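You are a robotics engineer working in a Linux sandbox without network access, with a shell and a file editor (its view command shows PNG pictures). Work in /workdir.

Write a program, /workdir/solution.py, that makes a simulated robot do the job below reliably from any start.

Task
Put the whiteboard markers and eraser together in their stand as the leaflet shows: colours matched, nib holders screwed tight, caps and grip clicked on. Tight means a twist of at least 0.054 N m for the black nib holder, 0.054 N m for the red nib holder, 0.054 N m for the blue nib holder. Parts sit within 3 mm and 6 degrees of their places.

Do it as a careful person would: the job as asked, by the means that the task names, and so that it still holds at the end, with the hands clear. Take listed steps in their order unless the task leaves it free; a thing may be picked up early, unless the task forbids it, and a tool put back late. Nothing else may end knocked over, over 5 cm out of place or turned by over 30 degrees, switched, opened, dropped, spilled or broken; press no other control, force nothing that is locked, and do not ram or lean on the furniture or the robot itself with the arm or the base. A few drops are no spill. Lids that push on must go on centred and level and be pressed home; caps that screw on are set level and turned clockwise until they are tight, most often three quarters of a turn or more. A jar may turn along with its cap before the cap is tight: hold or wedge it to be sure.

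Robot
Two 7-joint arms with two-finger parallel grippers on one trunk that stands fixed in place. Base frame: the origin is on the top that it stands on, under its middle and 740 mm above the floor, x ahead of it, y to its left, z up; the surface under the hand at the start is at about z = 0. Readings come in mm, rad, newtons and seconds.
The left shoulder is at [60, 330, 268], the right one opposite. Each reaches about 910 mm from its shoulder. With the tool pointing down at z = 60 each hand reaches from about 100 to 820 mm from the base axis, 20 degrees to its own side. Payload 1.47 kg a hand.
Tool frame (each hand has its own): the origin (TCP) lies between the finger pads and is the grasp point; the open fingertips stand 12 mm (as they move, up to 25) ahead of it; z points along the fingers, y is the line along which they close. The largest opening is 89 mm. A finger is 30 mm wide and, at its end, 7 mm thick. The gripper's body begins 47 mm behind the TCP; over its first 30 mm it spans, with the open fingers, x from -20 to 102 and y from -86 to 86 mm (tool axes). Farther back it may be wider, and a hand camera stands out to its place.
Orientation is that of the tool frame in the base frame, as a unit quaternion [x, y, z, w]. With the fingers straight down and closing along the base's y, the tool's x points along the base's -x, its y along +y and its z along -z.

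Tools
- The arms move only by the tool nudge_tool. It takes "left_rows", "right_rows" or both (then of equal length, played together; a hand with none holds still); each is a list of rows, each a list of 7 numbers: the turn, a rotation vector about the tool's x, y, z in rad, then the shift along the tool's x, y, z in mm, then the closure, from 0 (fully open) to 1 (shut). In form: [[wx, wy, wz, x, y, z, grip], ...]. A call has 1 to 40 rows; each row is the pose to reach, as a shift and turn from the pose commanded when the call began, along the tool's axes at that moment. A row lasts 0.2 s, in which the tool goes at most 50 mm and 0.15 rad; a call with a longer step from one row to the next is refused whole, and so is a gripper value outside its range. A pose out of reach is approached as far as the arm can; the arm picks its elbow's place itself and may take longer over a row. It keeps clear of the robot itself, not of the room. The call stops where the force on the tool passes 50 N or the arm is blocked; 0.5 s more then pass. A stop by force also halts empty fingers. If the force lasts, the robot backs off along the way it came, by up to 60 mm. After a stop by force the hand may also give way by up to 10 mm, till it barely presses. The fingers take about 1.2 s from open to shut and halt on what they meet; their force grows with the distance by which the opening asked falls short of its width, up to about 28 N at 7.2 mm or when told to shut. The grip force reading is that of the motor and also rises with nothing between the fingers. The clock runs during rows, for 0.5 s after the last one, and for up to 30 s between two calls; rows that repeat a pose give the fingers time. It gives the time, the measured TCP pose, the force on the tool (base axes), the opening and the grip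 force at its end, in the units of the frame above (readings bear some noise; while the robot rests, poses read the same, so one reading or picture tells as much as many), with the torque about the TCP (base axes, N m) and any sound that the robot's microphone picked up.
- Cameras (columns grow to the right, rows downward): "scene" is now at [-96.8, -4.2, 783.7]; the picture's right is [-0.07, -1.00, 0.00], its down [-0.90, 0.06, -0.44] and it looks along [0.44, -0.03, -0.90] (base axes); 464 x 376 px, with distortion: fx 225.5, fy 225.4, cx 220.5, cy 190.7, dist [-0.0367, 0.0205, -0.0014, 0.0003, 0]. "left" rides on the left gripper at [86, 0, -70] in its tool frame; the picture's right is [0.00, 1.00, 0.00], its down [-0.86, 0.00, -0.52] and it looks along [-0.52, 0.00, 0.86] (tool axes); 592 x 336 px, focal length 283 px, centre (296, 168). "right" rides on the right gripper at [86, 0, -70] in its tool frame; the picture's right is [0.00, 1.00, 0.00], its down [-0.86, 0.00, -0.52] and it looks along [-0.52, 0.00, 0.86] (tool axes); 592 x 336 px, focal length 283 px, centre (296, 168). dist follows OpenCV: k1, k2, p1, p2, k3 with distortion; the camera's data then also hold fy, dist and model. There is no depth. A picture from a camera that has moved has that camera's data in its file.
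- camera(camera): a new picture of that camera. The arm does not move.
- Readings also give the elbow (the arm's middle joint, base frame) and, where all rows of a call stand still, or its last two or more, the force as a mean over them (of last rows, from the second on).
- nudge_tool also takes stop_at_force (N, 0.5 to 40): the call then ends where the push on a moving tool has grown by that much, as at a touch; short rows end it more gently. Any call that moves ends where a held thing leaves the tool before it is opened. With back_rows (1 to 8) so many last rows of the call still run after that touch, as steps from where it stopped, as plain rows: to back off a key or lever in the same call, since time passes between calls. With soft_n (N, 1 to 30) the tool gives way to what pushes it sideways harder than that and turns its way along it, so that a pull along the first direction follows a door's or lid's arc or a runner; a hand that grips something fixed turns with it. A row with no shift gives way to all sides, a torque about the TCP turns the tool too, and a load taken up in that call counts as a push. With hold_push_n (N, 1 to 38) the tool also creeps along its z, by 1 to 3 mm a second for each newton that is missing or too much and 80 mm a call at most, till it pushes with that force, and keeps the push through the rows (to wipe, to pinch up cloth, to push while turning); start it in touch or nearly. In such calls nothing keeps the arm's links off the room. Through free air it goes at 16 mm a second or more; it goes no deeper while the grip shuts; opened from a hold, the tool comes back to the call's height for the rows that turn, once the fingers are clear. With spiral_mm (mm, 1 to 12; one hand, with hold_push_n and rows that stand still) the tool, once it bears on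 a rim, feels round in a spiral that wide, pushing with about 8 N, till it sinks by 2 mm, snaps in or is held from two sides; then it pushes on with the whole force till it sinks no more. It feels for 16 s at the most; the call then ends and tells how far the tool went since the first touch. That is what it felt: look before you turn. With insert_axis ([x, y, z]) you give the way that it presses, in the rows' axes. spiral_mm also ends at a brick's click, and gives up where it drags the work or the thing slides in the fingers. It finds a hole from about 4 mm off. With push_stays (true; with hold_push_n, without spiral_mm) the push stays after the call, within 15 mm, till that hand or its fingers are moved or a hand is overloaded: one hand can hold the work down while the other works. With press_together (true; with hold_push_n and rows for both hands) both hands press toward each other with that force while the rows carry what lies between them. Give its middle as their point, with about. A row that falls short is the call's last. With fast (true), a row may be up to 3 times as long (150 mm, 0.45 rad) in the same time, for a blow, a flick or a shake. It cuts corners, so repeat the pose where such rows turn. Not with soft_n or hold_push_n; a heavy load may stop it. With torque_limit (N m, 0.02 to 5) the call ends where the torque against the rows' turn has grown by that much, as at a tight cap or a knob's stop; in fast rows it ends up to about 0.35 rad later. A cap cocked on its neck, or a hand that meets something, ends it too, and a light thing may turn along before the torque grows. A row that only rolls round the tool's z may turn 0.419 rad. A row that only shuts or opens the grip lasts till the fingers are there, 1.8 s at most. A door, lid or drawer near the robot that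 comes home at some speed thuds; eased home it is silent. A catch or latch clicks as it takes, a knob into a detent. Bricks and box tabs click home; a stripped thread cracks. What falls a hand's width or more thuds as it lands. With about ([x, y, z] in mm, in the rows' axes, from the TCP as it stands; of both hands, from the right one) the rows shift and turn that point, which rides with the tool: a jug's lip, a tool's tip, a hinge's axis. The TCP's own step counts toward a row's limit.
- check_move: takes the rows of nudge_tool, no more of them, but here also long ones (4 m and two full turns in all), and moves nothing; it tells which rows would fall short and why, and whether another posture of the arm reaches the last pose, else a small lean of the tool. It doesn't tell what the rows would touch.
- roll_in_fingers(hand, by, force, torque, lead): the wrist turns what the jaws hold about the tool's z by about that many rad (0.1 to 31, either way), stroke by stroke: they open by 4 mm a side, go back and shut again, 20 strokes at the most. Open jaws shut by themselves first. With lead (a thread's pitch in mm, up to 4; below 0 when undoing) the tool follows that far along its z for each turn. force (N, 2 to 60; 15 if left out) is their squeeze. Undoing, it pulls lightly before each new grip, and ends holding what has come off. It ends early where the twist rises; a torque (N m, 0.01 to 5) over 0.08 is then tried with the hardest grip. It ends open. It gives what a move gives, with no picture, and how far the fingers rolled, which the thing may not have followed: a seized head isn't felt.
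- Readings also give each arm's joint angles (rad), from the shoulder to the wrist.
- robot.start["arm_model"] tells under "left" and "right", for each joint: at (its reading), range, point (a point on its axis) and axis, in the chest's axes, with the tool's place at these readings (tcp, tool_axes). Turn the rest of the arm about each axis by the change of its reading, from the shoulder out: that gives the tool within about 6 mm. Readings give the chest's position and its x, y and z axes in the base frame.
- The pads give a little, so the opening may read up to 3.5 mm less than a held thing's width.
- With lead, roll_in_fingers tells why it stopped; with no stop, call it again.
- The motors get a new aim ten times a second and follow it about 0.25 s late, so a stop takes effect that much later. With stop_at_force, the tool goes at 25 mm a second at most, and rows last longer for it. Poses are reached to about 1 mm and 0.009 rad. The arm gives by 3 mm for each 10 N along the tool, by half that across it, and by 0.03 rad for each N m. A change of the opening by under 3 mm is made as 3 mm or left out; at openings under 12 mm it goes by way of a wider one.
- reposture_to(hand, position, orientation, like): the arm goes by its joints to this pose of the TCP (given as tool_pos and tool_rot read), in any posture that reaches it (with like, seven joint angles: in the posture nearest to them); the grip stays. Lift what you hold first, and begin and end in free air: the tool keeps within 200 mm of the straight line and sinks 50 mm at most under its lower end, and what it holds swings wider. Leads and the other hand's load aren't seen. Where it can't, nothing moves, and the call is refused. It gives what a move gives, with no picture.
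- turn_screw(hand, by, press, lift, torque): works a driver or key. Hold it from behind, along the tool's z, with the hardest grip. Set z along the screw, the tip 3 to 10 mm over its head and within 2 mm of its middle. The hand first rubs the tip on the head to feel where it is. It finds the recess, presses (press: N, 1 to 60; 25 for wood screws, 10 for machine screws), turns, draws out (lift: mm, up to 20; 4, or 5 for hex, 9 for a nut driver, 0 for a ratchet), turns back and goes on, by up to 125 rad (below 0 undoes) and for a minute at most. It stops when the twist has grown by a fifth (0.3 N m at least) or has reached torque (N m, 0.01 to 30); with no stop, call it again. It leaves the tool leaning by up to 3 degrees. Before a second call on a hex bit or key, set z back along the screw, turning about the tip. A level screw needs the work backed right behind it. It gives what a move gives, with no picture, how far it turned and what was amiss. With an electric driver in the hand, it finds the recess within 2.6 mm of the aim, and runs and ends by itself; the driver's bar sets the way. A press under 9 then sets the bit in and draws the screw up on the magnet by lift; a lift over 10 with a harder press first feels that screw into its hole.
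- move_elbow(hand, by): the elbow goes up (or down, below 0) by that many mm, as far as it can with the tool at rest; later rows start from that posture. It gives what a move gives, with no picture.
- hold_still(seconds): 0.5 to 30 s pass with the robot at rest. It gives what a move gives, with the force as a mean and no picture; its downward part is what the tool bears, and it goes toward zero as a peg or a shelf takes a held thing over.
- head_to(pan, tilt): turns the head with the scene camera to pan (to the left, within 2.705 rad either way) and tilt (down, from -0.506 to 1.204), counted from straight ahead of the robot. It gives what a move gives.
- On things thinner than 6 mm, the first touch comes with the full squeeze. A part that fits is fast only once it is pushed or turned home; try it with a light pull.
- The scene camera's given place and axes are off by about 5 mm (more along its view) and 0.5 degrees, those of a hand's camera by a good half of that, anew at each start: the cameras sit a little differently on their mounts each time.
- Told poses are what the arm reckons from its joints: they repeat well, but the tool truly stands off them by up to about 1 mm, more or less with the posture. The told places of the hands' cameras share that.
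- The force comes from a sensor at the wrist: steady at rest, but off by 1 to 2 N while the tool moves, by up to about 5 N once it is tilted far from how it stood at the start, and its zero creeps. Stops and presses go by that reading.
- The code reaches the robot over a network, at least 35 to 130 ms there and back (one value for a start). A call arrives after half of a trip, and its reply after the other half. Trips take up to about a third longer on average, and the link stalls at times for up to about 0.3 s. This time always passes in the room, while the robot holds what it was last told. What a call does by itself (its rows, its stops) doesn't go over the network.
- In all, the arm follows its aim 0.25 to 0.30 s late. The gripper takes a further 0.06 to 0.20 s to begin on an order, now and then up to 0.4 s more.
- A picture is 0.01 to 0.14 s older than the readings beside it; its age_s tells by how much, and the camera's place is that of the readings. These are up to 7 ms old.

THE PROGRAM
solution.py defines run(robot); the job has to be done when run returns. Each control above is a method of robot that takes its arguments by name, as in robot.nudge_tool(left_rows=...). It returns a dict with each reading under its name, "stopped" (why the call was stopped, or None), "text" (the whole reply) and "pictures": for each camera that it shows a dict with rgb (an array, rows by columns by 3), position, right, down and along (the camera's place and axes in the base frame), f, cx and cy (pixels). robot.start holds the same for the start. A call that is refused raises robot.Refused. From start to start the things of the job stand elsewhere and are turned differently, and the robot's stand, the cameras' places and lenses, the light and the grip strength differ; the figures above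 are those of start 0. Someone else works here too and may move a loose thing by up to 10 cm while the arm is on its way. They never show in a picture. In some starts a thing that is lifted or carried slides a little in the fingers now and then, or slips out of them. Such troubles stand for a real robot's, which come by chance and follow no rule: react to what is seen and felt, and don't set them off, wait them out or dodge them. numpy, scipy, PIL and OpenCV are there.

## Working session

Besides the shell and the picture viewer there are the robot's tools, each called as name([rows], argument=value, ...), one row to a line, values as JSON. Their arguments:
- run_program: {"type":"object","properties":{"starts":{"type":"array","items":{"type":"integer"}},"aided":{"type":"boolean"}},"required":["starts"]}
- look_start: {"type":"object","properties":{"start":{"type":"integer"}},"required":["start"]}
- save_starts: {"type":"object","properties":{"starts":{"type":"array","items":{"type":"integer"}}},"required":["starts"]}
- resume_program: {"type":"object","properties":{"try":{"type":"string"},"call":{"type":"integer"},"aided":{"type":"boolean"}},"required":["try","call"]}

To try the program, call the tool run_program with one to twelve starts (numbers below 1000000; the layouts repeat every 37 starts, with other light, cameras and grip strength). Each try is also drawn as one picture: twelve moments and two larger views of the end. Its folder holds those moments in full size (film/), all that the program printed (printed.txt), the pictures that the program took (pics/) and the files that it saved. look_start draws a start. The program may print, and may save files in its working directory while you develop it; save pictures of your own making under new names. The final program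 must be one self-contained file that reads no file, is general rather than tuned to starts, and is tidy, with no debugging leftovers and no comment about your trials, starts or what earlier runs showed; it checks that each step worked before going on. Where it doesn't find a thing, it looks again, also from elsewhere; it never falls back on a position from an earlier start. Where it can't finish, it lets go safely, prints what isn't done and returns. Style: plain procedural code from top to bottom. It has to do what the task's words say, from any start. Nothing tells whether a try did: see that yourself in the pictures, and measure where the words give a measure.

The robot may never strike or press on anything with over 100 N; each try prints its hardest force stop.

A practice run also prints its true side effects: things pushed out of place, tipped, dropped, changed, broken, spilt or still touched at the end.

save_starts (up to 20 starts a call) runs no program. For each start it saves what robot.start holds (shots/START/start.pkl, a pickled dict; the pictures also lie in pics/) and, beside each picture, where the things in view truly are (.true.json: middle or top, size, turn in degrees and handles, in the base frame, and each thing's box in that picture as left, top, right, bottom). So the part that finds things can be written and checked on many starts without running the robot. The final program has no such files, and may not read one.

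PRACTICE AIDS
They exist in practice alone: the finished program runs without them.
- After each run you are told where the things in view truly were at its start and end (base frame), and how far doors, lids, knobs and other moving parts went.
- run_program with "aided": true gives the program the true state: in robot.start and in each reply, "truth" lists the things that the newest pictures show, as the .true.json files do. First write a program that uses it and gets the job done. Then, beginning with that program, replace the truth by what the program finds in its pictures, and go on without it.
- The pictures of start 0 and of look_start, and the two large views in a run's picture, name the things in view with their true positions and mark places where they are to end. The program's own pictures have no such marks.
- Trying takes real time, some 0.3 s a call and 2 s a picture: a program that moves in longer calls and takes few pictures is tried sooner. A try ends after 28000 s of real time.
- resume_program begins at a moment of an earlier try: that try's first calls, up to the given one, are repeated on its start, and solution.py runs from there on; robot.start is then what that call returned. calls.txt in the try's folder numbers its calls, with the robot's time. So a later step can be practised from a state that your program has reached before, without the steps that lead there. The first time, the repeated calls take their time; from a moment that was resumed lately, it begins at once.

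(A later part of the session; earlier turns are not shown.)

```bash
cd /workdir; cat src/10_geometry.py src/20_clearance.py
```

```text
"""Puts the whiteboard markers and the eraser together in their stand.

Lengths are in mm, angles in rad, forces in N. A pose is a 4 x 4 matrix in the base frame. The pose
of a part has its origin in the middle of the end that goes down, and its z toward the other end.
"""
import itertools
import re

import cv2
import numpy as np
from scipy.optimize import linear_sum_assignment
from scipy.spatial.transform import Rotation

# ---------------------------------------------------------------------------------------- the set

COLOURS = ("black", "red", "blue")
PARTS = [colour + " " + kind for kind in ("barrel", "cartridge", "nib holder", "cap") for colour in COLOURS] + ["pad", "grip"]
RESTS_ON = dict(zip(PARTS, ["stand"] * 3 + PARTS[:9] + ["stand", "pad"]))
# Round parts, as stacked pieces of (height, radius) rings.
PROFILE = {
    "barrel": [[(0, 10.5), (79, 10.5)], [(79, 8.5), (86, 8.5)]],
    "cartridge": [[(0, 6.0), (88, 6.0)]],
    "nib holder": [[(0, 10.5), (18, 10.5)], [(18, 7.0), (29, 7.0), (37, 3.0)], [(37, 2.6), (44, 1.2)]],
    "cap": [[(0, 10.5), (34.5, 10.5), (36, 9.0)]],
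}
BAND, WHITE_END = (43, 66), [(83, 6), (86, 6), (88, 4.5)]  # a barrel's label, a cartridge's upper end
BLOCK = {"stand": (300, 76, 36), "rack": (160, 96, 30), "pad": (100, 44, 14), "grip": (100, 44, 20)}
SOCKETS = {"black": (-120, 8), "red": (-62, 8), "blue": (-4, 8)}
LABEL_ROW, LABEL_SIZE, SOCKET_RADIUS = -24, (30, 14), 11.1
TRAY, TRAY_SIZE = (88, 0), (102, 46)
SEAT = {"barrel": 8, "cartridge": 12, "nib holder": 88, "cap": 105, "pad": 31, "grip": 45}
ENTRANCE = {"barrel": 36, "cartridge": 94, "nib holder": 100, "cap": 132, "pad": 36, "grip": 49}
RESTS_HIGH = {"nib holder": 5, "cap": 1.4, "grip": 1.5}  # above its seat, till it is screwed or pressed
SEATED_WITHIN = {"barrel": 14, "cartridge": 30, "nib holder": 4, "cap": 8, "pad": 2.6, "grip": 1.4}
PITCH, RUN_DOWN, TIGHT = 1.6, 20, 0.054  # a nib holder's thread, the turn that runs it down, the twist in N m
COLLAR, STEM = 18, 14  # of a nib holder: the collar's height, the stem's thickness
RACK_ROWS = {"barrel": -28, "cartridge": 28}
RACK_COLUMNS, RACK_FLOOR = (-55, 0, 55), 5
NIB_DROOP = np.radians(15)
LEAFLET_WIDTH, LEAFLET_FOOT, LEAFLET_TOP = 420, 193, (153, 265)
TINT = {"black": (0, 0, 0), "red": (1, -1, 0), "blue": (-1, 0, 1)}
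WOOD = np.array([1.30, 1.0, 0.64])

# -------------------------------------------------------------------------------------- the robot

HANDS = ("left", "right")
OTHER = {"left": "right", "right": "left"}
SIDE = {"left": 1, "right": -1}
SHOULDER = {"left": np.array([60.0, 330, 268]), "right": np.array([60.0, -330, 268])}
JOINT_SIGNS = {"left": np.array([-1.0, 1, -1, 1, -1, 1, -1]), "right": np.ones(7)}
LOWEST = np.array([-3.054, -2.024, -3.054, -0.052, -3.054, -1.658, -3.054])
HIGHEST = np.array([3.054, 2.059, 3.054, 3.159, 3.054, 3.106, 3.054])
OFFSETS = np.array([[0, 0, 0], [0, 0, 0], [0, 0, 293], [52.5, 0, 0], [-77.5, 0, 342.5], [0, 0, 0],
                    [-76, 0, 97], [0, 0, 149.8]])
FLANGE = np.diag([-1.0, -1, 1])
# Balls that cover the right arm: link, x, y, z, radius. The left arm is its mirror image.
ARM_BALLS = np.array([
    [0, 0, 0, -225, 52], [0, 0, 0, -180, 49], [0, 0, 0, -135, 49], [0, 0, -8, -90, 48],
    [0, 0, -18, -45, 45], [0, 0, -10, 0, 48], [1, 0, 70, 0, 50], [1, 0, 80, 60, 42],
    [1, 0, 70, 125, 50], [1, 0, 10, 130, 50], [1, 0, 0, 180, 46], [2, 0, 0, -70, 46],
    [2, 22, 14, -38, 45], [2, 52, 20, 0, 47], [3, 0, -60, 0, 48], [3, -38, -72, 36, 42],
    [3, -77, -66, 76, 46], [3, -77, -5, 85, 47], [3, -77, 0, 150, 43], [4, 0, 0, -150, 42],
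    [4, 0, -22, -110, 40], [4, 0, -50, -72, 32], [4, 0, -58, -36, 32], [4, 0, -48, 0, 40],
    [5, 0, 0, 0, 41], [5, -40, 0, 0, 41], [5, -76, 0, 0, 44], [5, -76, 0, 45, 44],
    [5, -76, 0, 82, 46]], float)
# Balls that cover the gripper's body and camera, in the tool frame: x, y, z, radius.
PALM_BALLS = np.array([[0, -22, -72, 31], [0, 22, -72, 31], [0, -15, -112, 38], [0, 15, -112, 38],
                       [-38, 0, -92, 23], [-38, 0, -110, 23], [58, 0, -98, 14], [93, 0, -82, 20]], float)
FULLY_OPEN = 88.7
LINK_MARGIN, MAST_MARGIN, BODY_MARGIN = 15, 12, 26  # kept to the things, to the mast and to the arms
UP = np.array([0.0, 0, 1])
CAMERA, CAMERA_TILT = (86, 0, -70), 0.66  # a hand camera's place, and its best line of sight from the tool's z
NEAR, FAR = 330, 540  # how far off a camera places a part well, and how far off it still finds it
MIDDLE = np.array([330.0, 0, 0])  # of the space in which both arms work

# ------------------------------------------------------------------------------ how things are held

ALL_ROUND = np.arange(24) * np.pi / 12
# Spots at which a part is tried on a rim, from the middle outward, and at which a thread is made to catch.
RIM_TAPS = np.array([(0.72 * k ** 0.5 * np.cos(2.4 * k), 0.72 * k ** 0.5 * np.sin(2.4 * k)) for k in range(24)])
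THREAD_TAPS = np.array([(0, 0)] + [(1.7 * np.cos(angle), 1.7 * np.sin(angle)) for angle in ALL_ROUND[::5]] + [(0, 0)])
TAP_SPREAD = {"barrel": 1, "cartridge": 1.25, "nib holder": 2.4, "cap": 2.4, "pad": 1, "grip": 1}
# So far off its seat, across and along the line of the fingers, a part surely lands on the rim.
ON_RIM = {"nib holder": (10, 0), "pad": (0, 5), "grip": (0, 5)}
HOVER, WAITS_ABOVE, FINGER_GAP, TABLE_GAP = 70, 18, 14, 1.8
# How far from a part's lower end the fingers begin, if it is taken lying.
FINGER_FOOT = {"barrel": 48, "cartridge": 60, "nib holder": -2, "cap": 2.5, "pad": 6.5, "grip": 5}
# For a part that is taken standing: the height of the grasp on it, and its depth in the fingers.
UPRIGHT_GRASP = {"barrel": (72, 15), "cartridge": (81, 8), "nib holder": (9, 7), "cap": (26, 10)}
# For a round part that lies: penalty, the camera's heading from the part's upper end, lean. The
# fingers lean toward the lower end, so that they still point down when the part has been stood up.
LYING_GRASPS = ((0.0, np.pi, 0.62), (0.2, np.pi, 0.45), (0.6, np.pi, 0.25), (0.8, 0, -0.9), (1.0, np.pi, 0),
                (1.2, 0, -0.65), (2.0, 0, -0.35))

# ------------------------------------------------------------------------- what the program knows

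now = {}      # the latest readings
opening = {}  # hand -> the opening that was last asked of it
held = {}     # hand -> (name of the part, its pose in the tool frame)
things = {}   # name -> pose
room = {}     # table (outline) and wall (solid)
trust = {}    # name -> how good the sighting of a loose part was, from 0 to 1
last_seen = {}  # name -> where a thing that is missing was last
seated = []   # the parts that have been put in their seats
done = []     # the parts that are fast in their seats
oriented = set()  # the caps whose open end is known
sounds = []   # what was heard since the last part was taken
shunned = []  # the plans that the arms could not carry out
slots = {}    # part -> its place in the rack
racked = []   # the parts that still stand in the rack
tints = {}    # slot of the rack -> the sum of the colours that were seen in it
taken_upright = set()  # the parts that stood on end when they were last taken
mounting = {}  # camera -> correction of its told pose
balance = {}  # camera -> colour gains
chance = np.random.default_rng(0)


def kind_of(name):
    return name.split(" ", 1)[1] if name.startswith(COLOURS) else name


def colour_of(name):
    return {"pad": "plain", "grip": "green"}.get(name, name.split(" ")[0])


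def length_of(name):
    kind = kind_of(name)
    return PROFILE[kind][-1][-1][0] if kind in PROFILE else BLOCK[kind][2]


def thickness_of(name):
    kind = kind_of(name)
    return 2 * PROFILE[kind][0][0][1] if kind in PROFILE else BLOCK[kind][1]


# --------------------------------------------------------------------------------------- geometry

def rotation_z(angle):
    c, s, o = np.cos(angle), np.sin(angle), np.zeros(np.shape(angle))
    return np.stack([c, -s, o, s, c, o, o, o, o + 1], -1).reshape(np.shape(angle) + (3, 3))


def rotation_y(angle):
    c, s, o = np.cos(angle), np.sin(angle), np.zeros(np.shape(angle))
    return np.stack([c, o, s, o, o + 1, o, -s, o, c], -1).reshape(np.shape(angle) + (3, 3))


def frame(position=(0, 0, 0), rotation=np.eye(3)):
    pose = np.eye(4)
    pose[:3, :3], pose[:3, 3] = rotation, position
    return pose


def shift(x=0.0, y=0.0, z=0.0):
    return frame((x, y, z))


def spin(angle):
    return frame(rotation=rotation_z(angle))


def tip_over(angle):
    return frame(rotation=rotation_y(angle))


def inverse(pose):
    return np.linalg.inv(pose)


def carry(pose, points):
    return np.asarray(points, float) @ pose[:3, :3].T + pose[:3, 3]


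def turn_between(a, b):
    """The rotation vector from pose a to pose b, in a's axes."""
    return Rotation.from_matrix(a[:3, :3].T @ b[:3, :3]).as_rotvec()


def distance(a, b):
    return np.linalg.norm(a[:3, 3] - b[:3, 3])


def heading_of(vector):
    return np.arctan2(vector[1], vector[0])


def pointing_down(point, heading, lean=0.0):
    """A tool pose whose camera faces the heading; the fingers lean that way by lean."""
    return frame(point, rotation_z(heading) @ rotation_y(-lean) @ np.diag([-1.0, 1, -1]))


def is_upright(pose):
    return pose[2, 2] > 0.9


def middle_of(name, pose=None):
    return carry(things[name] if pose is None else pose, (0, 0, length_of(name) / 2))


def lying(name, point, heading):
    """The pose of a part at rest on the table, its middle over the point."""
    kind = kind_of(name)
    if kind in BLOCK:
        return standing(point, heading)
    droop, height = (NIB_DROOP, 9.1) if kind == "nib holder" else (0.0, thickness_of(name) / 2)
    return (shift(point[0], point[1], height) @ spin(heading) @ tip_over(np.pi / 2 + droop)
            @ shift(z=-length_of(name) / 2))


def standing(point, heading=0.0):
    return shift(point[0], point[1]) @ spin(heading)


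def level_of(name):
    """The height of what a round part lies on."""
    return middle_of(name)[2] - middle_of(name, lying(name, (0, 0), 0))[2]


def seat_of(name):
    """The pose in which a part has to end."""
    kind = kind_of(name)
    return things["stand"] @ shift(*(SOCKETS[colour_of(name)] if kind in PROFILE else TRAY), SEAT[kind])


def waiting_pose_of(name):
    """The pose of a part that is seated, but not yet screwed or pressed."""
    return shift(z=RESTS_HIGH.get(kind_of(name), 0)) @ seat_of(name)


def slot_of(name):
    return things["rack"] @ shift(*slots[name], RACK_FLOOR)


def in_hands():
    return [name for name, _ in held.values()]


# ------------------------------------------------------------------------------------- kinematics

def forward(hand, joints):
    """Origins and axes of the seven links and the tool, for one posture or many."""
    q = np.asarray(joints, float) * JOINT_SIGNS[hand]
    axes = np.broadcast_to(np.eye(3), q.shape[:-1] + (3, 3))
    origin, origins, frames = SHOULDER[hand], [], []
    for i in range(7):
        origin = origin + axes @ OFFSETS[i]
        axes = axes @ (rotation_y if i % 2 else rotation_z)(q[..., i])
        origins.append(origin)
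        frames.append(axes)
    origins.append(origin + axes @ OFFSETS[7])
    frames.append(axes @ FLANGE)
    return np.stack(origins, -2), np.stack(frames, -3)


def tool_at(hand, joints):
    origins, frames = forward(hand, joints)
    return frame(origins[7], frames[7])


def wrap(angle, lowest=-np.pi):
    return (angle - lowest) % (2 * np.pi) + lowest


def postures(hand, pose, reserve=0.12):
    """The postures that reach a pose, in closed form for each angle of the last joint."""
    q7 = np.radians(np.arange(-174, 175, 2.0))
    wrist_axes = pose[:3, :3] @ FLANGE @ rotation_z(-q7)
    wrist = carry(pose, -OFFSETS[7]) - wrist_axes @ OFFSETS[6] - SHOULDER[hand]
    upper_arm, forearm = OFFSETS[2] + OFFSETS[3], OFFSETS[4]
    a, b = np.linalg.norm(upper_arm), np.linalg.norm(forearm)
    bend = ((wrist ** 2).sum(1) - a * a - b * b) / (2 * a * b)
    q4 = np.arccos(np.clip(bend, -1, 1)) + np.arcsin(upper_arm[0] / a) - np.arcsin(forearm[0] / b)
    from_elbow = rotation_y(-q4) @ upper_arm + forearm
    from_wrist = np.einsum("nji,nj->ni", wrist_axes, wrist)
    swing = from_elbow[:, 2] / np.hypot(from_wrist[:, 0], from_wrist[:, 2])
    possible = (bend > -1) & (bend < 0.96) & (abs(swing) < 1)
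    found = []
    for wrist_flip in (1, -1):
        q6 = np.arctan2(-from_wrist[:, 0], from_wrist[:, 2]) + wrist_flip * np.arccos(np.clip(swing, -1, 1))
        q6 = wrap(q6, -2.4)
        rolled = np.einsum("nij,nj->ni", rotation_y(q6), from_wrist)
        q5 = wrap(heading_of(from_elbow.T) - heading_of(rolled.T))
        axes = wrist_axes @ rotation_y(-q6) @ rotation_z(-q5) @ rotation_y(-q4)
        for flip in (1, -1):
            q1 = np.arctan2(flip * axes[:, 1, 2], flip * axes[:, 0, 2])
            q2 = flip * np.arccos(np.clip(axes[:, 2, 2], -1, 1))
            q3 = np.arctan2(flip * axes[:, 2, 1], -flip * axes[:, 2, 0])
            found.append(np.stack([q1, q2, q3, q4, q5, q6, q7], -1)[possible])
    found = np.vstack(found) * JOINT_SIGNS[hand]
    return found[((found > LOWEST + reserve) & (found < HIGHEST - reserve)).all(1)]


def strain(hand, many):
    """How awkward postures are: near the joints' ends, twisted, stretched, or with a low elbow."""
    used = (2 * many - LOWEST - HIGHEST) / (HIGHEST - LOWEST)
    elbow_height = forward(hand, many)[0][:, 3, 2]
    return ((used ** 6).sum(1) + 0.15 * (used[:, [0, 2, 4]] ** 2).sum(1) + ((565 - elbow_height) / 220) ** 2
            + np.clip(0.5 - many[:, 5], 0, 1) + 2 * np.clip(1.15 - many[:, 3], 0, 1))


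# -------------------------------------------------------------------------------------- clearance
# A solid is a box with rounded edges, packed as one row: middle, axes, half sizes, radius.

def solid(pose, half, radius=0.0):
    return np.concatenate([pose[:3, 3], pose[:3, :3].ravel(), half, [radius]])


def rod(start, end, radius):
    start, end = np.array(start, float), np.array(end, float)
    along = end - start
    axes = rotation_z(heading_of(along)) @ rotation_y(np.arctan2(np.hypot(*along[:2]), along[2]))
    return solid(frame((start + end) / 2, axes), (0, 0, np.linalg.norm(along) / 2), radius)


def gaps(points, solids):
    """Signed distances, points by solids."""
    axes = solids[:, 3:12].reshape(-1, 3, 3)
    local = points @ np.hstack(axes) - np.einsum("mi,mij->mj", solids[:, :3], axes).ravel()
    over = abs(local).reshape(len(points), -1, 3) - solids[:, 12:15]
    deepest = np.maximum(np.maximum(over[..., 0], over[..., 1]), over[..., 2])
    outside = np.maximum(over, 0)
    return np.sqrt(np.einsum("nmi,nmi->nm", outside, outside)) + np.minimum(deepest, 0) - solids[:, 15]


POLE = np.array([(-3.0, 0, 120), (-175, 0, 780)])
MAST = np.array([rod(*POLE, 20), solid(shift(-2, 0, 22), (16, 16, 0), 27),
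                 rod((-2, 0, 40), (-2, 0, 85), 36), solid(shift(-12, 0, 110), (78, 16, 6), 8),
                 solid(shift(-145, 0, 790), (30, 30, 10), 50)])
FEET = np.array([part for x, y, _ in SHOULDER.values()
                 for part in (solid(shift(x, y, -30), (12, 12, 0), 56), rod((x, y, 25), (x - 85, y, 25), 24))])
COLUMN = {hand: rod(shoulder - 225 * UP, shoulder, 52)[None] for hand, shoulder in SHOULDER.items()}


def solids_of(name):
    kind, pose = kind_of(name), things[name]
    if kind == "leaflet":
        depth, height = LEAFLET_TOP
        board = pose @ shift(depth / 2, 0, height / 2) @ tip_over(np.arctan2(depth, height))
        return [solid(board, (3, LEAFLET_WIDTH / 2, np.hypot(depth, height) / 2), 8),
                solid(pose @ shift(0.75 * LEAFLET_FOOT, 0, 60), (LEAFLET_FOOT / 4, LEAFLET_WIDTH / 2, 60), 8)]
    if kind in BLOCK:
        half = np.array(BLOCK[kind]) / 2
        return [solid(pose @ shift(z=half[2]), half, 4 if kind == "rack" else 1.5)]
    radius = thickness_of(name) / 2
    return [solid(pose @ shift(z=length_of(name) / 2), (0, 0, length_of(name) / 2 - radius / 2), radius + 1.5)]


def obstacles(skip=(), cautious=True):
    """The solids of all that is known; while a tall thing is missing, it may be anywhere on the table."""
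    rows = [row for name in things if name not in skip for row in solids_of(name)]
    unknown = cautious and ("stand" not in things or (racked and "rack" not in things))
    return np.array(rows + [solid(shift(z=150 * bool(unknown) - 500), (5000, 5000, 500))] + room.get("walls", []))


def fingertips(width):
    """How far the fingertips stand ahead of the TCP."""
    return np.interp(width, (0, 21, 45, 62, FULLY_OPEN), (24.7, 25.3, 23.6, 20.9, 12.5))


def hand_balls(width, load=None):
    """Balls over the gripper and its load, in the tool frame: x, y, z, radius, room to keep."""
    tips, half = fingertips(width), width / 2
    finger = [(x, half + 3.5, tips - 3.5, 3.5, 0) for x in (-11.5, -4, 4, 11.5)]
    finger += [(x, half + 4, tips - 11, 4, 0) for x in (-11, 0, 11)]
    finger += [(x, half + 6, tips - back, 6.5, 1) for x in (-9, 9) for back in (22, 33, 44)]
    root = np.array([0, half + 13, tips - 54, 13, 3])
    knuckle = np.array([0, 43 + 0.37 * width, -37 - 0.35 * width, 13, 3])
    finger = np.array(finger + [root, (root + knuckle) / 2, knuckle])
    balls = [np.c_[PALM_BALLS, np.full(len(PALM_BALLS), 5)], finger, finger * (1, -1, 1, 1, 1)]
    if load:
        name, grasp = load
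        if kind_of(name) in BLOCK:
            radius, spots = 10, [(x, y, 10) for x in (-41, -14, 14, 41) for y in (-13, 13)]
        else:
            radius = thickness_of(name) / 2
            spots = [(0, 0, z) for z in np.linspace(radius, length_of(name) - radius, 6)]
        balls.append(np.c_[carry(grasp, spots), np.tile((radius, 0), (len(spots), 1))])
    return np.vstack(balls)


def hand_room(pose, balls, solids):
    """The least gap between the gripper alone and the solids, the mast and the arms' feet."""
    points = carry(pose, balls[:, :3])
    gap = gaps(points, np.vstack([solids, MAST, FEET])) - (balls[:, 3] + balls[:, 4])[:, None]
    return gap.min()


def arm_balls(hand, many, balls):
    """The centres (postures by balls by 3), radii and links of the balls over an arm and its hand."""
    origins, frames = forward(hand, many)
    links = np.r_[ARM_BALLS[:, 0], np.full(len(balls), 7)].astype(int)
    local = np.vstack([ARM_BALLS[:, 1:4] * (1, -SIDE[hand], 1), balls[:, :3]])
    centres = origins[:, links] + np.einsum("nbij,bj->nbi", frames[:, links], local)
    return centres, np.r_[ARM_BALLS[:, 4], balls[:, 3]], links


def arm_solids(hand, joints=None):
    balls = np.vstack([PALM_BALLS, [(0, y, z, 36) for y in (-42, 42) for z in (-50, -8)]])
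    posture = joints_of(hand) if joints is None else joints
    centres, radii, _ = arm_balls(hand, posture[None], balls)
    return np.array([solid(frame(centre), (0, 0, 0), radius) for centre, radius in zip(centres[0], radii)])


def least_gap(centres, radii, solids):
    """For each posture, the least gap between its balls and the solids."""
    middle = centres.mean(0)
    reach = np.linalg.norm(centres - middle, axis=2).max(0) + radii + 50
    close = gaps(middle, solids) < reach[:, None]
    if not close.any():
        return np.full(len(centres), 50.0)
    chosen = close.any(1)
    gap = gaps(centres[:, chosen].reshape(-1, 3), solids[close.any(0)]).min(1)
    return np.minimum((gap.reshape(len(centres), -1) - radii[chosen]).min(1), 50)


def clearance(hand, many, balls, solids, other_arm, margin=BODY_MARGIN):
    """For each posture, the room that is left beyond the margins, to the room and to the robot."""
    centres, radii, links = arm_balls(hand, many, balls)
    margins = np.r_[np.where(ARM_BALLS[:, 0] > 1, LINK_MARGIN, 0), balls[:, 4]]
    moving = links > 0
    to_room = least_gap(centres[:, moving], (radii + margins)[moving], solids)
    to_mast = least_gap(centres[:, moving], radii[moving], np.vstack([MAST, FEET])) - MAST_MARGIN
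    coarse, radii = (links < 7) | (radii > 12), radii + 6 * (radii < 15)
    to_other = least_gap(centres[:, moving], radii[moving], other_arm)
    first, second = np.nonzero((links[:, None] - links[None] >= 3) & (coarse | (np.arange(len(links)) % 3 == 0))[:, None])
    between = np.linalg.norm(centres[:, first] - centres[:, second], axis=2) - radii[first] - radii[second]
    near_wrist = (links[first] == 7) & (links[second] == 4)
    to_self = (between + 18 * near_wrist).min(1)
    return np.minimum(np.minimum(to_room, to_mast), np.minimum(to_other, to_self) - margin)
```

```bash
cd /workdir; cat src/30_motion.py src/50_planning.py
```

```text
# ----------------------------------------------------------------------------------------- motion

def ask(robot, control, **arguments):
    """Call a control and keep its readings; None if it is refused."""
    try:
        reply = getattr(robot, control)(**arguments)
    except robot.Refused as why:
        note("refused", control, why)  # dbg
        return None
    now.update({key: value for key, value in reply.items() if key != "pictures"})
    sounds.extend(word for line in reply["text"].splitlines() if "heard" in line for word in re.findall("[a-z]+", line))
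    if reply["stopped"] or "heard" in reply["text"]: note("  *", control, reply["stopped"], [line for line in reply["text"].splitlines() if "heard" in line]) if "as much as was asked" not in (reply["stopped"] or "") else 0  # dbg
    TRUTH[0] = reply.get("truth", TRUTH[0])  # dbg
    for hand in held: note("      hold", held[hand][0], HOLD(hand), control) if HOLD(hand) else 0  # dbg
    for hand in [hand for hand in held if width_of(hand) < 6 or "left the tool" in (reply["stopped"] or "")]:
        note("LOST", held[hand][0], tool_of(hand)[:3, 3])  # dbg
        name, _ = held.pop(hand)
        last_seen[name] = tool_of(hand)[:3, 3]
        oriented.discard(name)
    return reply


def joints_of(hand):
    return np.array(now[hand + "_joint angles"], float)


def tool_of(hand):
    return frame(now[hand + "_tool_pos"], Rotation.from_quat(now[hand + "_tool_rot"]).as_matrix())


def width_of(hand):
    return now[hand + "_grip_width"]


def force_on(hand):
    return np.array(now[hand + "_wrist_force"], float)


def balls_of(hand):
    return hand_balls(width_of(hand), held.get(hand))


def row(hand, turn=(0, 0, 0), move=(0, 0, 0)):
    return [float(value) for value in (*turn, *move, np.clip(1 - opening[hand] / FULLY_OPEN, 0, 1))]


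def nudge(robot, hand, rows, **options):
    return ask(robot, "nudge_tool", **{hand + "_rows": rows}, **options)


def set_fingers(robot, hand, width):
    for _ in range(3):
        if opening[hand] == width and width_of(hand) > width - 4:
            return
        opening[hand] = width
        nudge(robot, hand, [row(hand)])


def glide(robot, hand, pose, step=25.0, **options):
    """One straight move of the tool; tells whether it ran to its end."""
    here = tool_of(hand)
    turn, move = turn_between(here, pose), carry(inverse(here), pose[:3, 3])
    count = int(np.clip(np.ceil(max(np.linalg.norm(move) / step, np.linalg.norm(turn) / 0.12)), 1, 40))
    reply = nudge(robot, hand, [row(hand, turn * k / count, move * k / count) for k in range(1, count + 1)], **options)
    return bool(reply) and not reply["stopped"]


def step(robot, hand, moves):
    """Shift the tool through points that are given in base axes, from where it was last told to be."""
    nudge(robot, hand, [row(hand, move=move) for move in np.array(moves, float) @ tool_of(hand)[:3, :3]])


def is_at(hand, pose, within=1.0):
    here = tool_of(hand)
    return distance(here, pose) < within and np.linalg.norm(turn_between(here, pose)) < within / 60


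def settle(robot, hand, pose, within=1.0, **options):
    """Go straight to a pose and take out what the move left over."""
    for _ in range(3):
        if is_at(hand, pose, within):
            return True
        if not glide(robot, hand, pose, **options):
            return False
    return is_at(hand, pose, 2 * within + 1)


def find_way(hand, goal, solids, other_arm):
    """Postures that lead from the present one to the goal along free straight lines, or None."""
    start, balls = joints_of(hand), balls_of(hand)
    ends = np.minimum(clearance(hand, np.array([start, goal]), balls, solids, other_arm), 0) - 1
    weights = np.array([1, 1, 0.8, 0.8, 0.5, 0.5, 0.25])

    def free(a, b):
        count = int(np.linalg.norm((b - a) * weights) / 0.035) + 2
        for stride in (5, 1):
            way = a + np.linspace(0, 1, count)[::-stride, None] * (b - a)
            from_ends = np.linalg.norm((way[:, None] - [start, goal]) * weights, axis=2)
            wanted = np.minimum((ends + 60 * from_ends).min(1), 15)
            if (clearance(hand, way, balls, solids, other_arm) < wanted).any():
                return False
        return True

    if free(start, goal):
        return [goal]
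    trees = [[[start]], [[goal]]]
    for attempt in range(500):
        grown, met = trees[attempt % 2], trees[1 - attempt % 2]
        base = grown[chance.integers(len(grown))][-1]
        above = postures(hand, shift(*chance.normal((0, 0, 130), 50)) @ tool_at(hand, base))
        if len(above) and attempt % 6 < 4:
            sample = above[np.argmin(np.linalg.norm(above - base - chance.normal(0, 0.2, 7), axis=1))]
        else:
            sample = base + chance.random() * (met[0][0] - base) * 0.6 + chance.normal(0, 0.2, 7) / weights
            sample = np.clip(sample, LOWEST + 0.1, HIGHEST - 0.1)
        branch = min(grown, key=lambda way: np.linalg.norm((way[-1] - sample) * weights))
        if not free(branch[-1], sample):
            continue
        grown.append(branch + [sample])
        for twig in sorted(met, key=lambda way: np.linalg.norm((way[-1] - sample) * weights))[:2]:
            if free(sample, twig[-1]):
                way = (grown[-1] + twig[::-1])[::1 - 2 * (attempt % 2)]
                short, i = [], 0
                while i < len(way) - 1:
                    i = next(j for j in range(len(way) - 1, i, -1) if j == i + 1 or free(way[i], way[j]))
                    short.append(way[i])
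                return short
    return None


def apart(hand, first, second):
    """The farthest that any part of an arm is from its place in another posture."""
    centres = arm_balls(hand, np.array([first, second]), PALM_BALLS)[0]
    return np.linalg.norm(centres[0] - centres[1], axis=1).max()


def follow(robot, hand, goal):
    """Bring the arm into a posture, in steps short enough for it to keep to the planned way."""
    limits = np.array([0.8, 0.7, 0.9, 0.9, 1.1, 1.1, 2.0])
    for stride in (1, 0.6, 0.4, 0.3):
        if apart(hand, joints_of(hand), goal) < 8:
            return True
        way = find_way(hand, goal, obstacles(), arm_solids(OTHER[hand]))
        if way is None:
            note("no way", hand, joints_of(hand), goal)  # dbg
            return False
        steps = []
        for a, b in zip([joints_of(hand)] + way, way):
            steps += list(np.linspace(a, b, int((abs(b - a) / limits).max() / stride) + 2)[1:])
        for posture in steps:
            pose = tool_at(hand, posture)
            reply = ask(robot, "reposture_to", hand=hand, position=pose[:3, 3].tolist(),
                        orientation=Rotation.from_matrix(pose[:3, :3]).as_quat().tolist(), like=posture.tolist())
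            if not reply or reply["stopped"] or apart(hand, joints_of(hand), posture) > 45:
                note("off the way", hand, reply and reply["stopped"], posture, joints_of(hand))  # dbg
                break
        else:
            return True
        if is_at(hand, tool_at(hand, goal), 3):
            return True
    return False


def rest_postures(hand):
    """Postures that keep an idle arm high and turned away from the work, the best first."""
    return [np.array([swing, lean, 0, bend, 0, 3 - lean - bend, joints_of(hand)[6]])
            for forms in (((0.1, 1.55), (-0.25, 1.55)), ((0.55, 1.1), (-0.7, 1.7)))
            for swing in (-1.6, -2.1, -1.2, -2.6, -2.9, -0.8, -0.4, 0, 0.4, 0.8) for lean, bend in forms]


def stand_aside(robot, hand, needed=()):
    """Rest an arm where it leaves room for the postures that the other arm needs."""
    other, choices = OTHER[hand], rest_postures(hand)
    free = clearance(hand, np.array(choices), balls_of(hand), obstacles(), COLUMN[other]) > 20
    choices = [posture for posture, fits in zip(choices, free) if fits]
    choices.sort(key=lambda posture: abs(posture - joints_of(hand)).max() > 0.3)
    if len(needed):
        centres, radii, _ = arm_balls(other, np.array(needed), balls_of(other))
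        choices.sort(key=lambda posture: -min(least_gap(centres, radii, arm_solids(hand, posture)).min(), 40))
    return any(abs(posture - joints_of(hand)).max() < 0.3 or follow(robot, hand, posture) for posture in choices[:3])


def travel(robot, hand, chain):
    """Go to the first posture of a chain, with the other arm clear of all of it."""
    if not stand_aside(robot, OTHER[hand], chain):
        stand_aside(robot, hand)
        stand_aside(robot, OTHER[hand], chain)
    return follow(robot, hand, chain[0])


def reach(hand, poses, balls, solids, margin):
    """The easiest chain of like postures through the poses, as (cost, chain), or None."""
    options = [postures(hand, pose) for pose in poses]
    if not all(len(many) for many in options):
        return None
    chains = [options[-1]]
    for many, pose, later in zip(options[-2::-1], poses[-2::-1], poses[:0:-1]):
        change = np.linalg.norm(chains[0][:, None] - many[None], axis=2)
        allowed = 0.25 + distance(pose, later) / 130 + 1.5 * np.linalg.norm(turn_between(pose, later))
        alike = change.min(1) < allowed
        chains = [many[change.argmin(1)[alike]]] + [chain[alike] for chain in chains]
    if not len(chains[0]):
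        return None
    costs = (strain(hand, chains[0]) + strain(hand, chains[-1])) / 2
    costs += 0.06 * np.linalg.norm(chains[0] - joints_of(hand), axis=1)
    order = np.flatnonzero(costs < 3.5)
    for _, arm, chain, way in shunned:
        if distance(way[0], poses[0]) < 80:
            costs += 0.6 * (np.linalg.norm(turn_between(way[0], poses[0])) < 0.1)
            costs += 1.0 * (arm == hand) * (abs(chains[0] - chain[0]).max(1) < 0.35)
    order = order[np.argsort(costs[order])]
    order = order[np.unique((np.linspace(0, 1, 20) ** 2 * (len(order) - 1)).astype(int))] if len(order) else order
    for many in chains[::-1]:
        if len(order):
            spare = clearance(hand, many[order], balls, solids, COLUMN[OTHER[hand]], margin)
            costs[order] += 0.02 * np.clip(15 - spare, 0, None)
            order = order[spare > 0]
    if not len(order):
        return None
    best = order[np.argmin(costs[order])]
    return costs[best], [many[best] for many in chains]


# --------------------------------------------------------------------------------------- planning
# A plan is (cost, hand, chain of postures, tool poses): the arm travels to the first pose and goes
# on to the others in straight lines.

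def easiest(hands, choices, width, skip=(), margin=BODY_MARGIN):
    """The best plan for any of the hands through any of the lists of poses, or None."""
    balls, solids, plans = hand_balls(width), obstacles(skip), []
    for poses in choices:
        if all(hand_room(pose, balls, solids) > 0 for pose in poses[::-1]):
            found = [(reach(hand, poses, balls, solids, margin), hand) for hand in hands]
            plans += [(way[0], hand, way[1], poses) for way, hand in found if way]
    return min(plans, key=lambda plan: plan[0], default=None)


def plan_view(point, away, slants, headings=ALL_ROUND[::2], hands=HANDS, skip=()):
    """The best plan to see a point from that far off, along a line that nothing crosses."""
    blockers = np.vstack([obstacles(skip, cautious=False), MAST, FEET, *COLUMN.values()])
    choices = []
    for slant, heading in itertools.product(slants, headings):
        line = point - np.linspace(25, away, 30)[:, None] * pointing_down(point, heading, slant)[:3, 2]
        if gaps(line, blockers).min() > 12:
            choices.append([pointing_down(line[-1], heading, slant - CAMERA_TILT) @ inverse(frame(CAMERA))])
    return easiest(hands, choices, FULLY_OPEN)


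def finger_corners(tool, name):
    return carry(tool, box((-15, 15), [0], [fingertips(thickness_of(name))]))


def lowered(tool, name, height):
    """The tool pose, moved up or down till the lowest corner of its fingers is at the height."""
    return shift(z=height - finger_corners(tool, name)[:, 2].min()) @ tool


def pinching(name, point, heading, lean, height):
    """A tool pose whose fingers reach down to the height and bear on the part around the point."""
    offset = shift(-np.clip(20 * lean, -15, 15), 0, -fingertips(thickness_of(name)))
    return lowered(pointing_down(point, heading, lean) @ offset, name, height)


def span_of(name, tool):
    """The opening that lets the fingers of a tool pose pass a part."""
    return 2 * abs(carry(inverse(tool), np.vstack(body_of(name)))[:, 1]).max() + FINGER_GAP


def grasps_of(name):
    """The ways to take a part, as it rests now, for seating: (penalty, tool poses that hold it alike)."""
    kind, pose = kind_of(name), things[name]
    if kind in BLOCK:
        ways = [(3 * abs(lean) + max(lean, 0) + abs(along) / 40,
                 [pinching(name, carry(pose @ spin(turn), (along, 0, 0)), heading_of(pose[:3, 0]) + turn, lean,
                           pose[2, 3] + FINGER_FOOT[kind]) for turn in (0, np.pi)])
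                for lean in (0, -0.2, 0.2, -0.4, 0.4, -0.65, 0.65) for along in (0, -18, 18, -34, 34)]
        return sorted(ways, key=lambda way: way[0])
    if is_upright(pose):
        height, depth = UPRIGHT_GRASP[kind]
        return [(1.5 * abs(lean) + max(lean, 0),
                 [pointing_down(carry(pose, (0, 0, height)), heading, lean) @ shift(z=depth - fingertips(thickness_of(name)))
                  for heading in ALL_ROUND]) for lean in (0, -0.3, 0.3, -0.6, -0.85, 0.6, 0.85)]
    ways, along = [], np.array([*pose[:2, 2], 0])
    for penalty, turn, lean in LYING_GRASPS:
        tool = pinching(name, pose[:3, 3], heading_of(along) + turn, lean, level_of(name) + TABLE_GAP)
        excess = carry(inverse(pose), finger_corners(tool, name))[:, 2].min() - FINGER_FOOT[kind]
        ways.append((penalty, [shift(*(-excess * along / (along @ along))) @ tool]))
    return ways


def plain_grasps_of(name):
    """The ways to take a part just to move it."""
    kind, pose = kind_of(name), things[name]
    if kind in BLOCK or is_upright(pose):
        return grasps_of(name)
    point = carry(pose, (0, 0, PROFILE[kind][0][1][0] / 2))
    ways = [(abs(lean) + 3 * abs(skew),
             [pinching(name, point, heading_of(pose[:3, 2]) + turn + skew, lean, level_of(name) + TABLE_GAP)
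              for turn in (0, np.pi)])
            for lean in (0, -0.3, 0.3, -0.6, 0.6, 0.72, -0.9, -1.15) for skew in (0, -0.25, 0.25, -0.5, 0.5, -0.8, 0.8, -1.1, 1.1, -1.3, 1.3)]
    return sorted(ways, key=lambda way: way[0])


def seating(name, tool):
    """From the tool pose that has a held part in its seat: the poses to come by, to wait at and to let go."""
    kind = kind_of(name)
    let_go = shift(z=RESTS_HIGH.get(kind, 0)) @ tool
    if kind == "cartridge":
        let_go = lowered(tool, name, ENTRANCE[kind] + 3)
    return [shift(z=ENTRANCE[kind] + above - SEAT[kind]) @ tool for above in (55, WAITS_ABOVE)] + [let_go]


def plan_seating(hand, name, grasp):
    turns = (0, np.pi) if kind_of(name) in BLOCK else ALL_ROUND
    choices = [seating(name, seat_of(name) @ spin(turn) @ inverse(grasp)) for turn in turns]
    return easiest([hand], choices, thickness_of(name) + FINGER_GAP, [name])


def plan_pick(name, to_seat=True, seatings=None):
    """The best plan to take a part, if need be so that the same hand can seat it; or None."""
    best, seatings = None, {} if seatings is None else seatings
    for way, (penalty, tools) in enumerate(grasps_of(name) if to_seat else plain_grasps_of(name)):
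        approaches = [[[shift(z=HOVER) @ tool, tool] for tool in tools]]
        if name not in racked:
            approaches.append([[tool @ shift(z=-HOVER), tool] for tool in tools])
        for hand, choices in itertools.product(HANDS, approaches):
            limit = (best[0] if best else np.inf) - penalty - 0.3 * (choices is not approaches[0])
            pick = limit > 0.6 and easiest([hand], choices, span_of(name, tools[0]), [name])
            if not pick or pick[0] + 0.3 > limit:
                continue
            if to_seat and (hand, way) not in seatings:
                seatings[hand, way] = plan_seating(hand, name, inverse(pick[3][1]) @ things[name])
            place = seatings[hand, way] if to_seat else pick
            if place and pick[0] + place[0] < limit:
                best = (penalty + pick[0] + place[0], *pick[1:])
                CHOICE[0] = (round(penalty, 2), round(pick[0], 2), round(place[0], 2))  # dbg
    return best


def table_cells(step):
    """Points on the table within reach, and how far each is from the things and the robot's feet."""
    xs = np.arange(-1000, 1301, step)
    cells = np.stack(np.meshgrid(xs, xs - 150, [10.0], indexing="ij"), -1).reshape(-1, 3)
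    in_reach = np.min([np.linalg.norm((cells - SHOULDER[hand])[:, :2], axis=1) for hand in HANDS], 0) < 850
    cells = cells[in_reach & over_table(cells)]
    solids = np.vstack([row for name in things for row in solids_of(name)] + [MAST, FEET])
    return cells, gaps(cells, solids).min(1)


def plan_laying(hand):
    """The best plan to set a held part down on a free spot from which it can be seated, or None."""
    name, grasp = held[hand]
    cells, spare = table_cells(60)
    cells = cells[(spare > 70) & over_table(cells, 120)]
    cells = cells[np.argsort(np.linalg.norm(cells - MIDDLE, axis=1))]
    best, seatings = None, {}
    for count, cell in enumerate(cells[:60:2]):
        for heading in ALL_ROUND[::3] + chance.random():
            pose = standing(cell, heading) if name in taken_upright else lying(name, cell, heading)
            tool = shift(z=0.5) @ pose @ inverse(grasp)
            plan = easiest([hand], [[shift(z=HOVER) @ tool, tool]], thickness_of(name) + FINGER_GAP)
            if plan and (not best or plan[0] + 1 < best[0]):
                things[name] = pose
                later = "stand" in things and plan_pick(name, seatings=seatings)
                del things[name]
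                cost = plan[0] + (later[0] if later else 8)
                best = (cost, *plan[1:]) if not best or cost < best[0] else best
        if best and best[0] < 1.6 + 0.25 * count:
            break
    return best


def plan_strokes(name):
    """The best plan to twist a nib holder: above it, then on it from a stroke's start to its end."""
    point = carry(seat_of(name), (0, 0, COLLAR + fingertips(STEM)))
    for margin, stroke in itertools.product((BODY_MARGIN, BODY_MARGIN - 7, BODY_MARGIN - 14), (4.1, 2.9, 2.1, 1.3)):
        choices = [[pointing_down(point + 50 * UP, heading)]
                   + [pointing_down(point, heading - turn) for turn in np.linspace(0, stroke, int(stroke / 0.45) + 2)]
                   + [pointing_down(point + 50 * UP, heading - stroke)] for heading in ALL_ROUND]
        plan = easiest(HANDS, choices, STEM + FINGER_GAP, [name], margin)
        if plan:
            return plan
    return None


def plan_press(name):
    """The best plan to press on the middle of a part with shut fingers."""
    top = carry(seat_of(name), (0, 0, length_of(name)))
    for margin, leans in itertools.product((BODY_MARGIN, BODY_MARGIN - 14), ([0], [-0.3, 0.3])):
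        tools = [pointing_down(top, heading, lean) @ shift(-15 * np.sign(lean), 0, -fingertips(0))
                 for heading in ALL_ROUND for lean in leans]
        plan = easiest(HANDS, [[shift(z=45) @ tool, tool] for tool in tools], 0, [name, RESTS_ON[name]], margin)
        if plan:
            return plan
    return None
```

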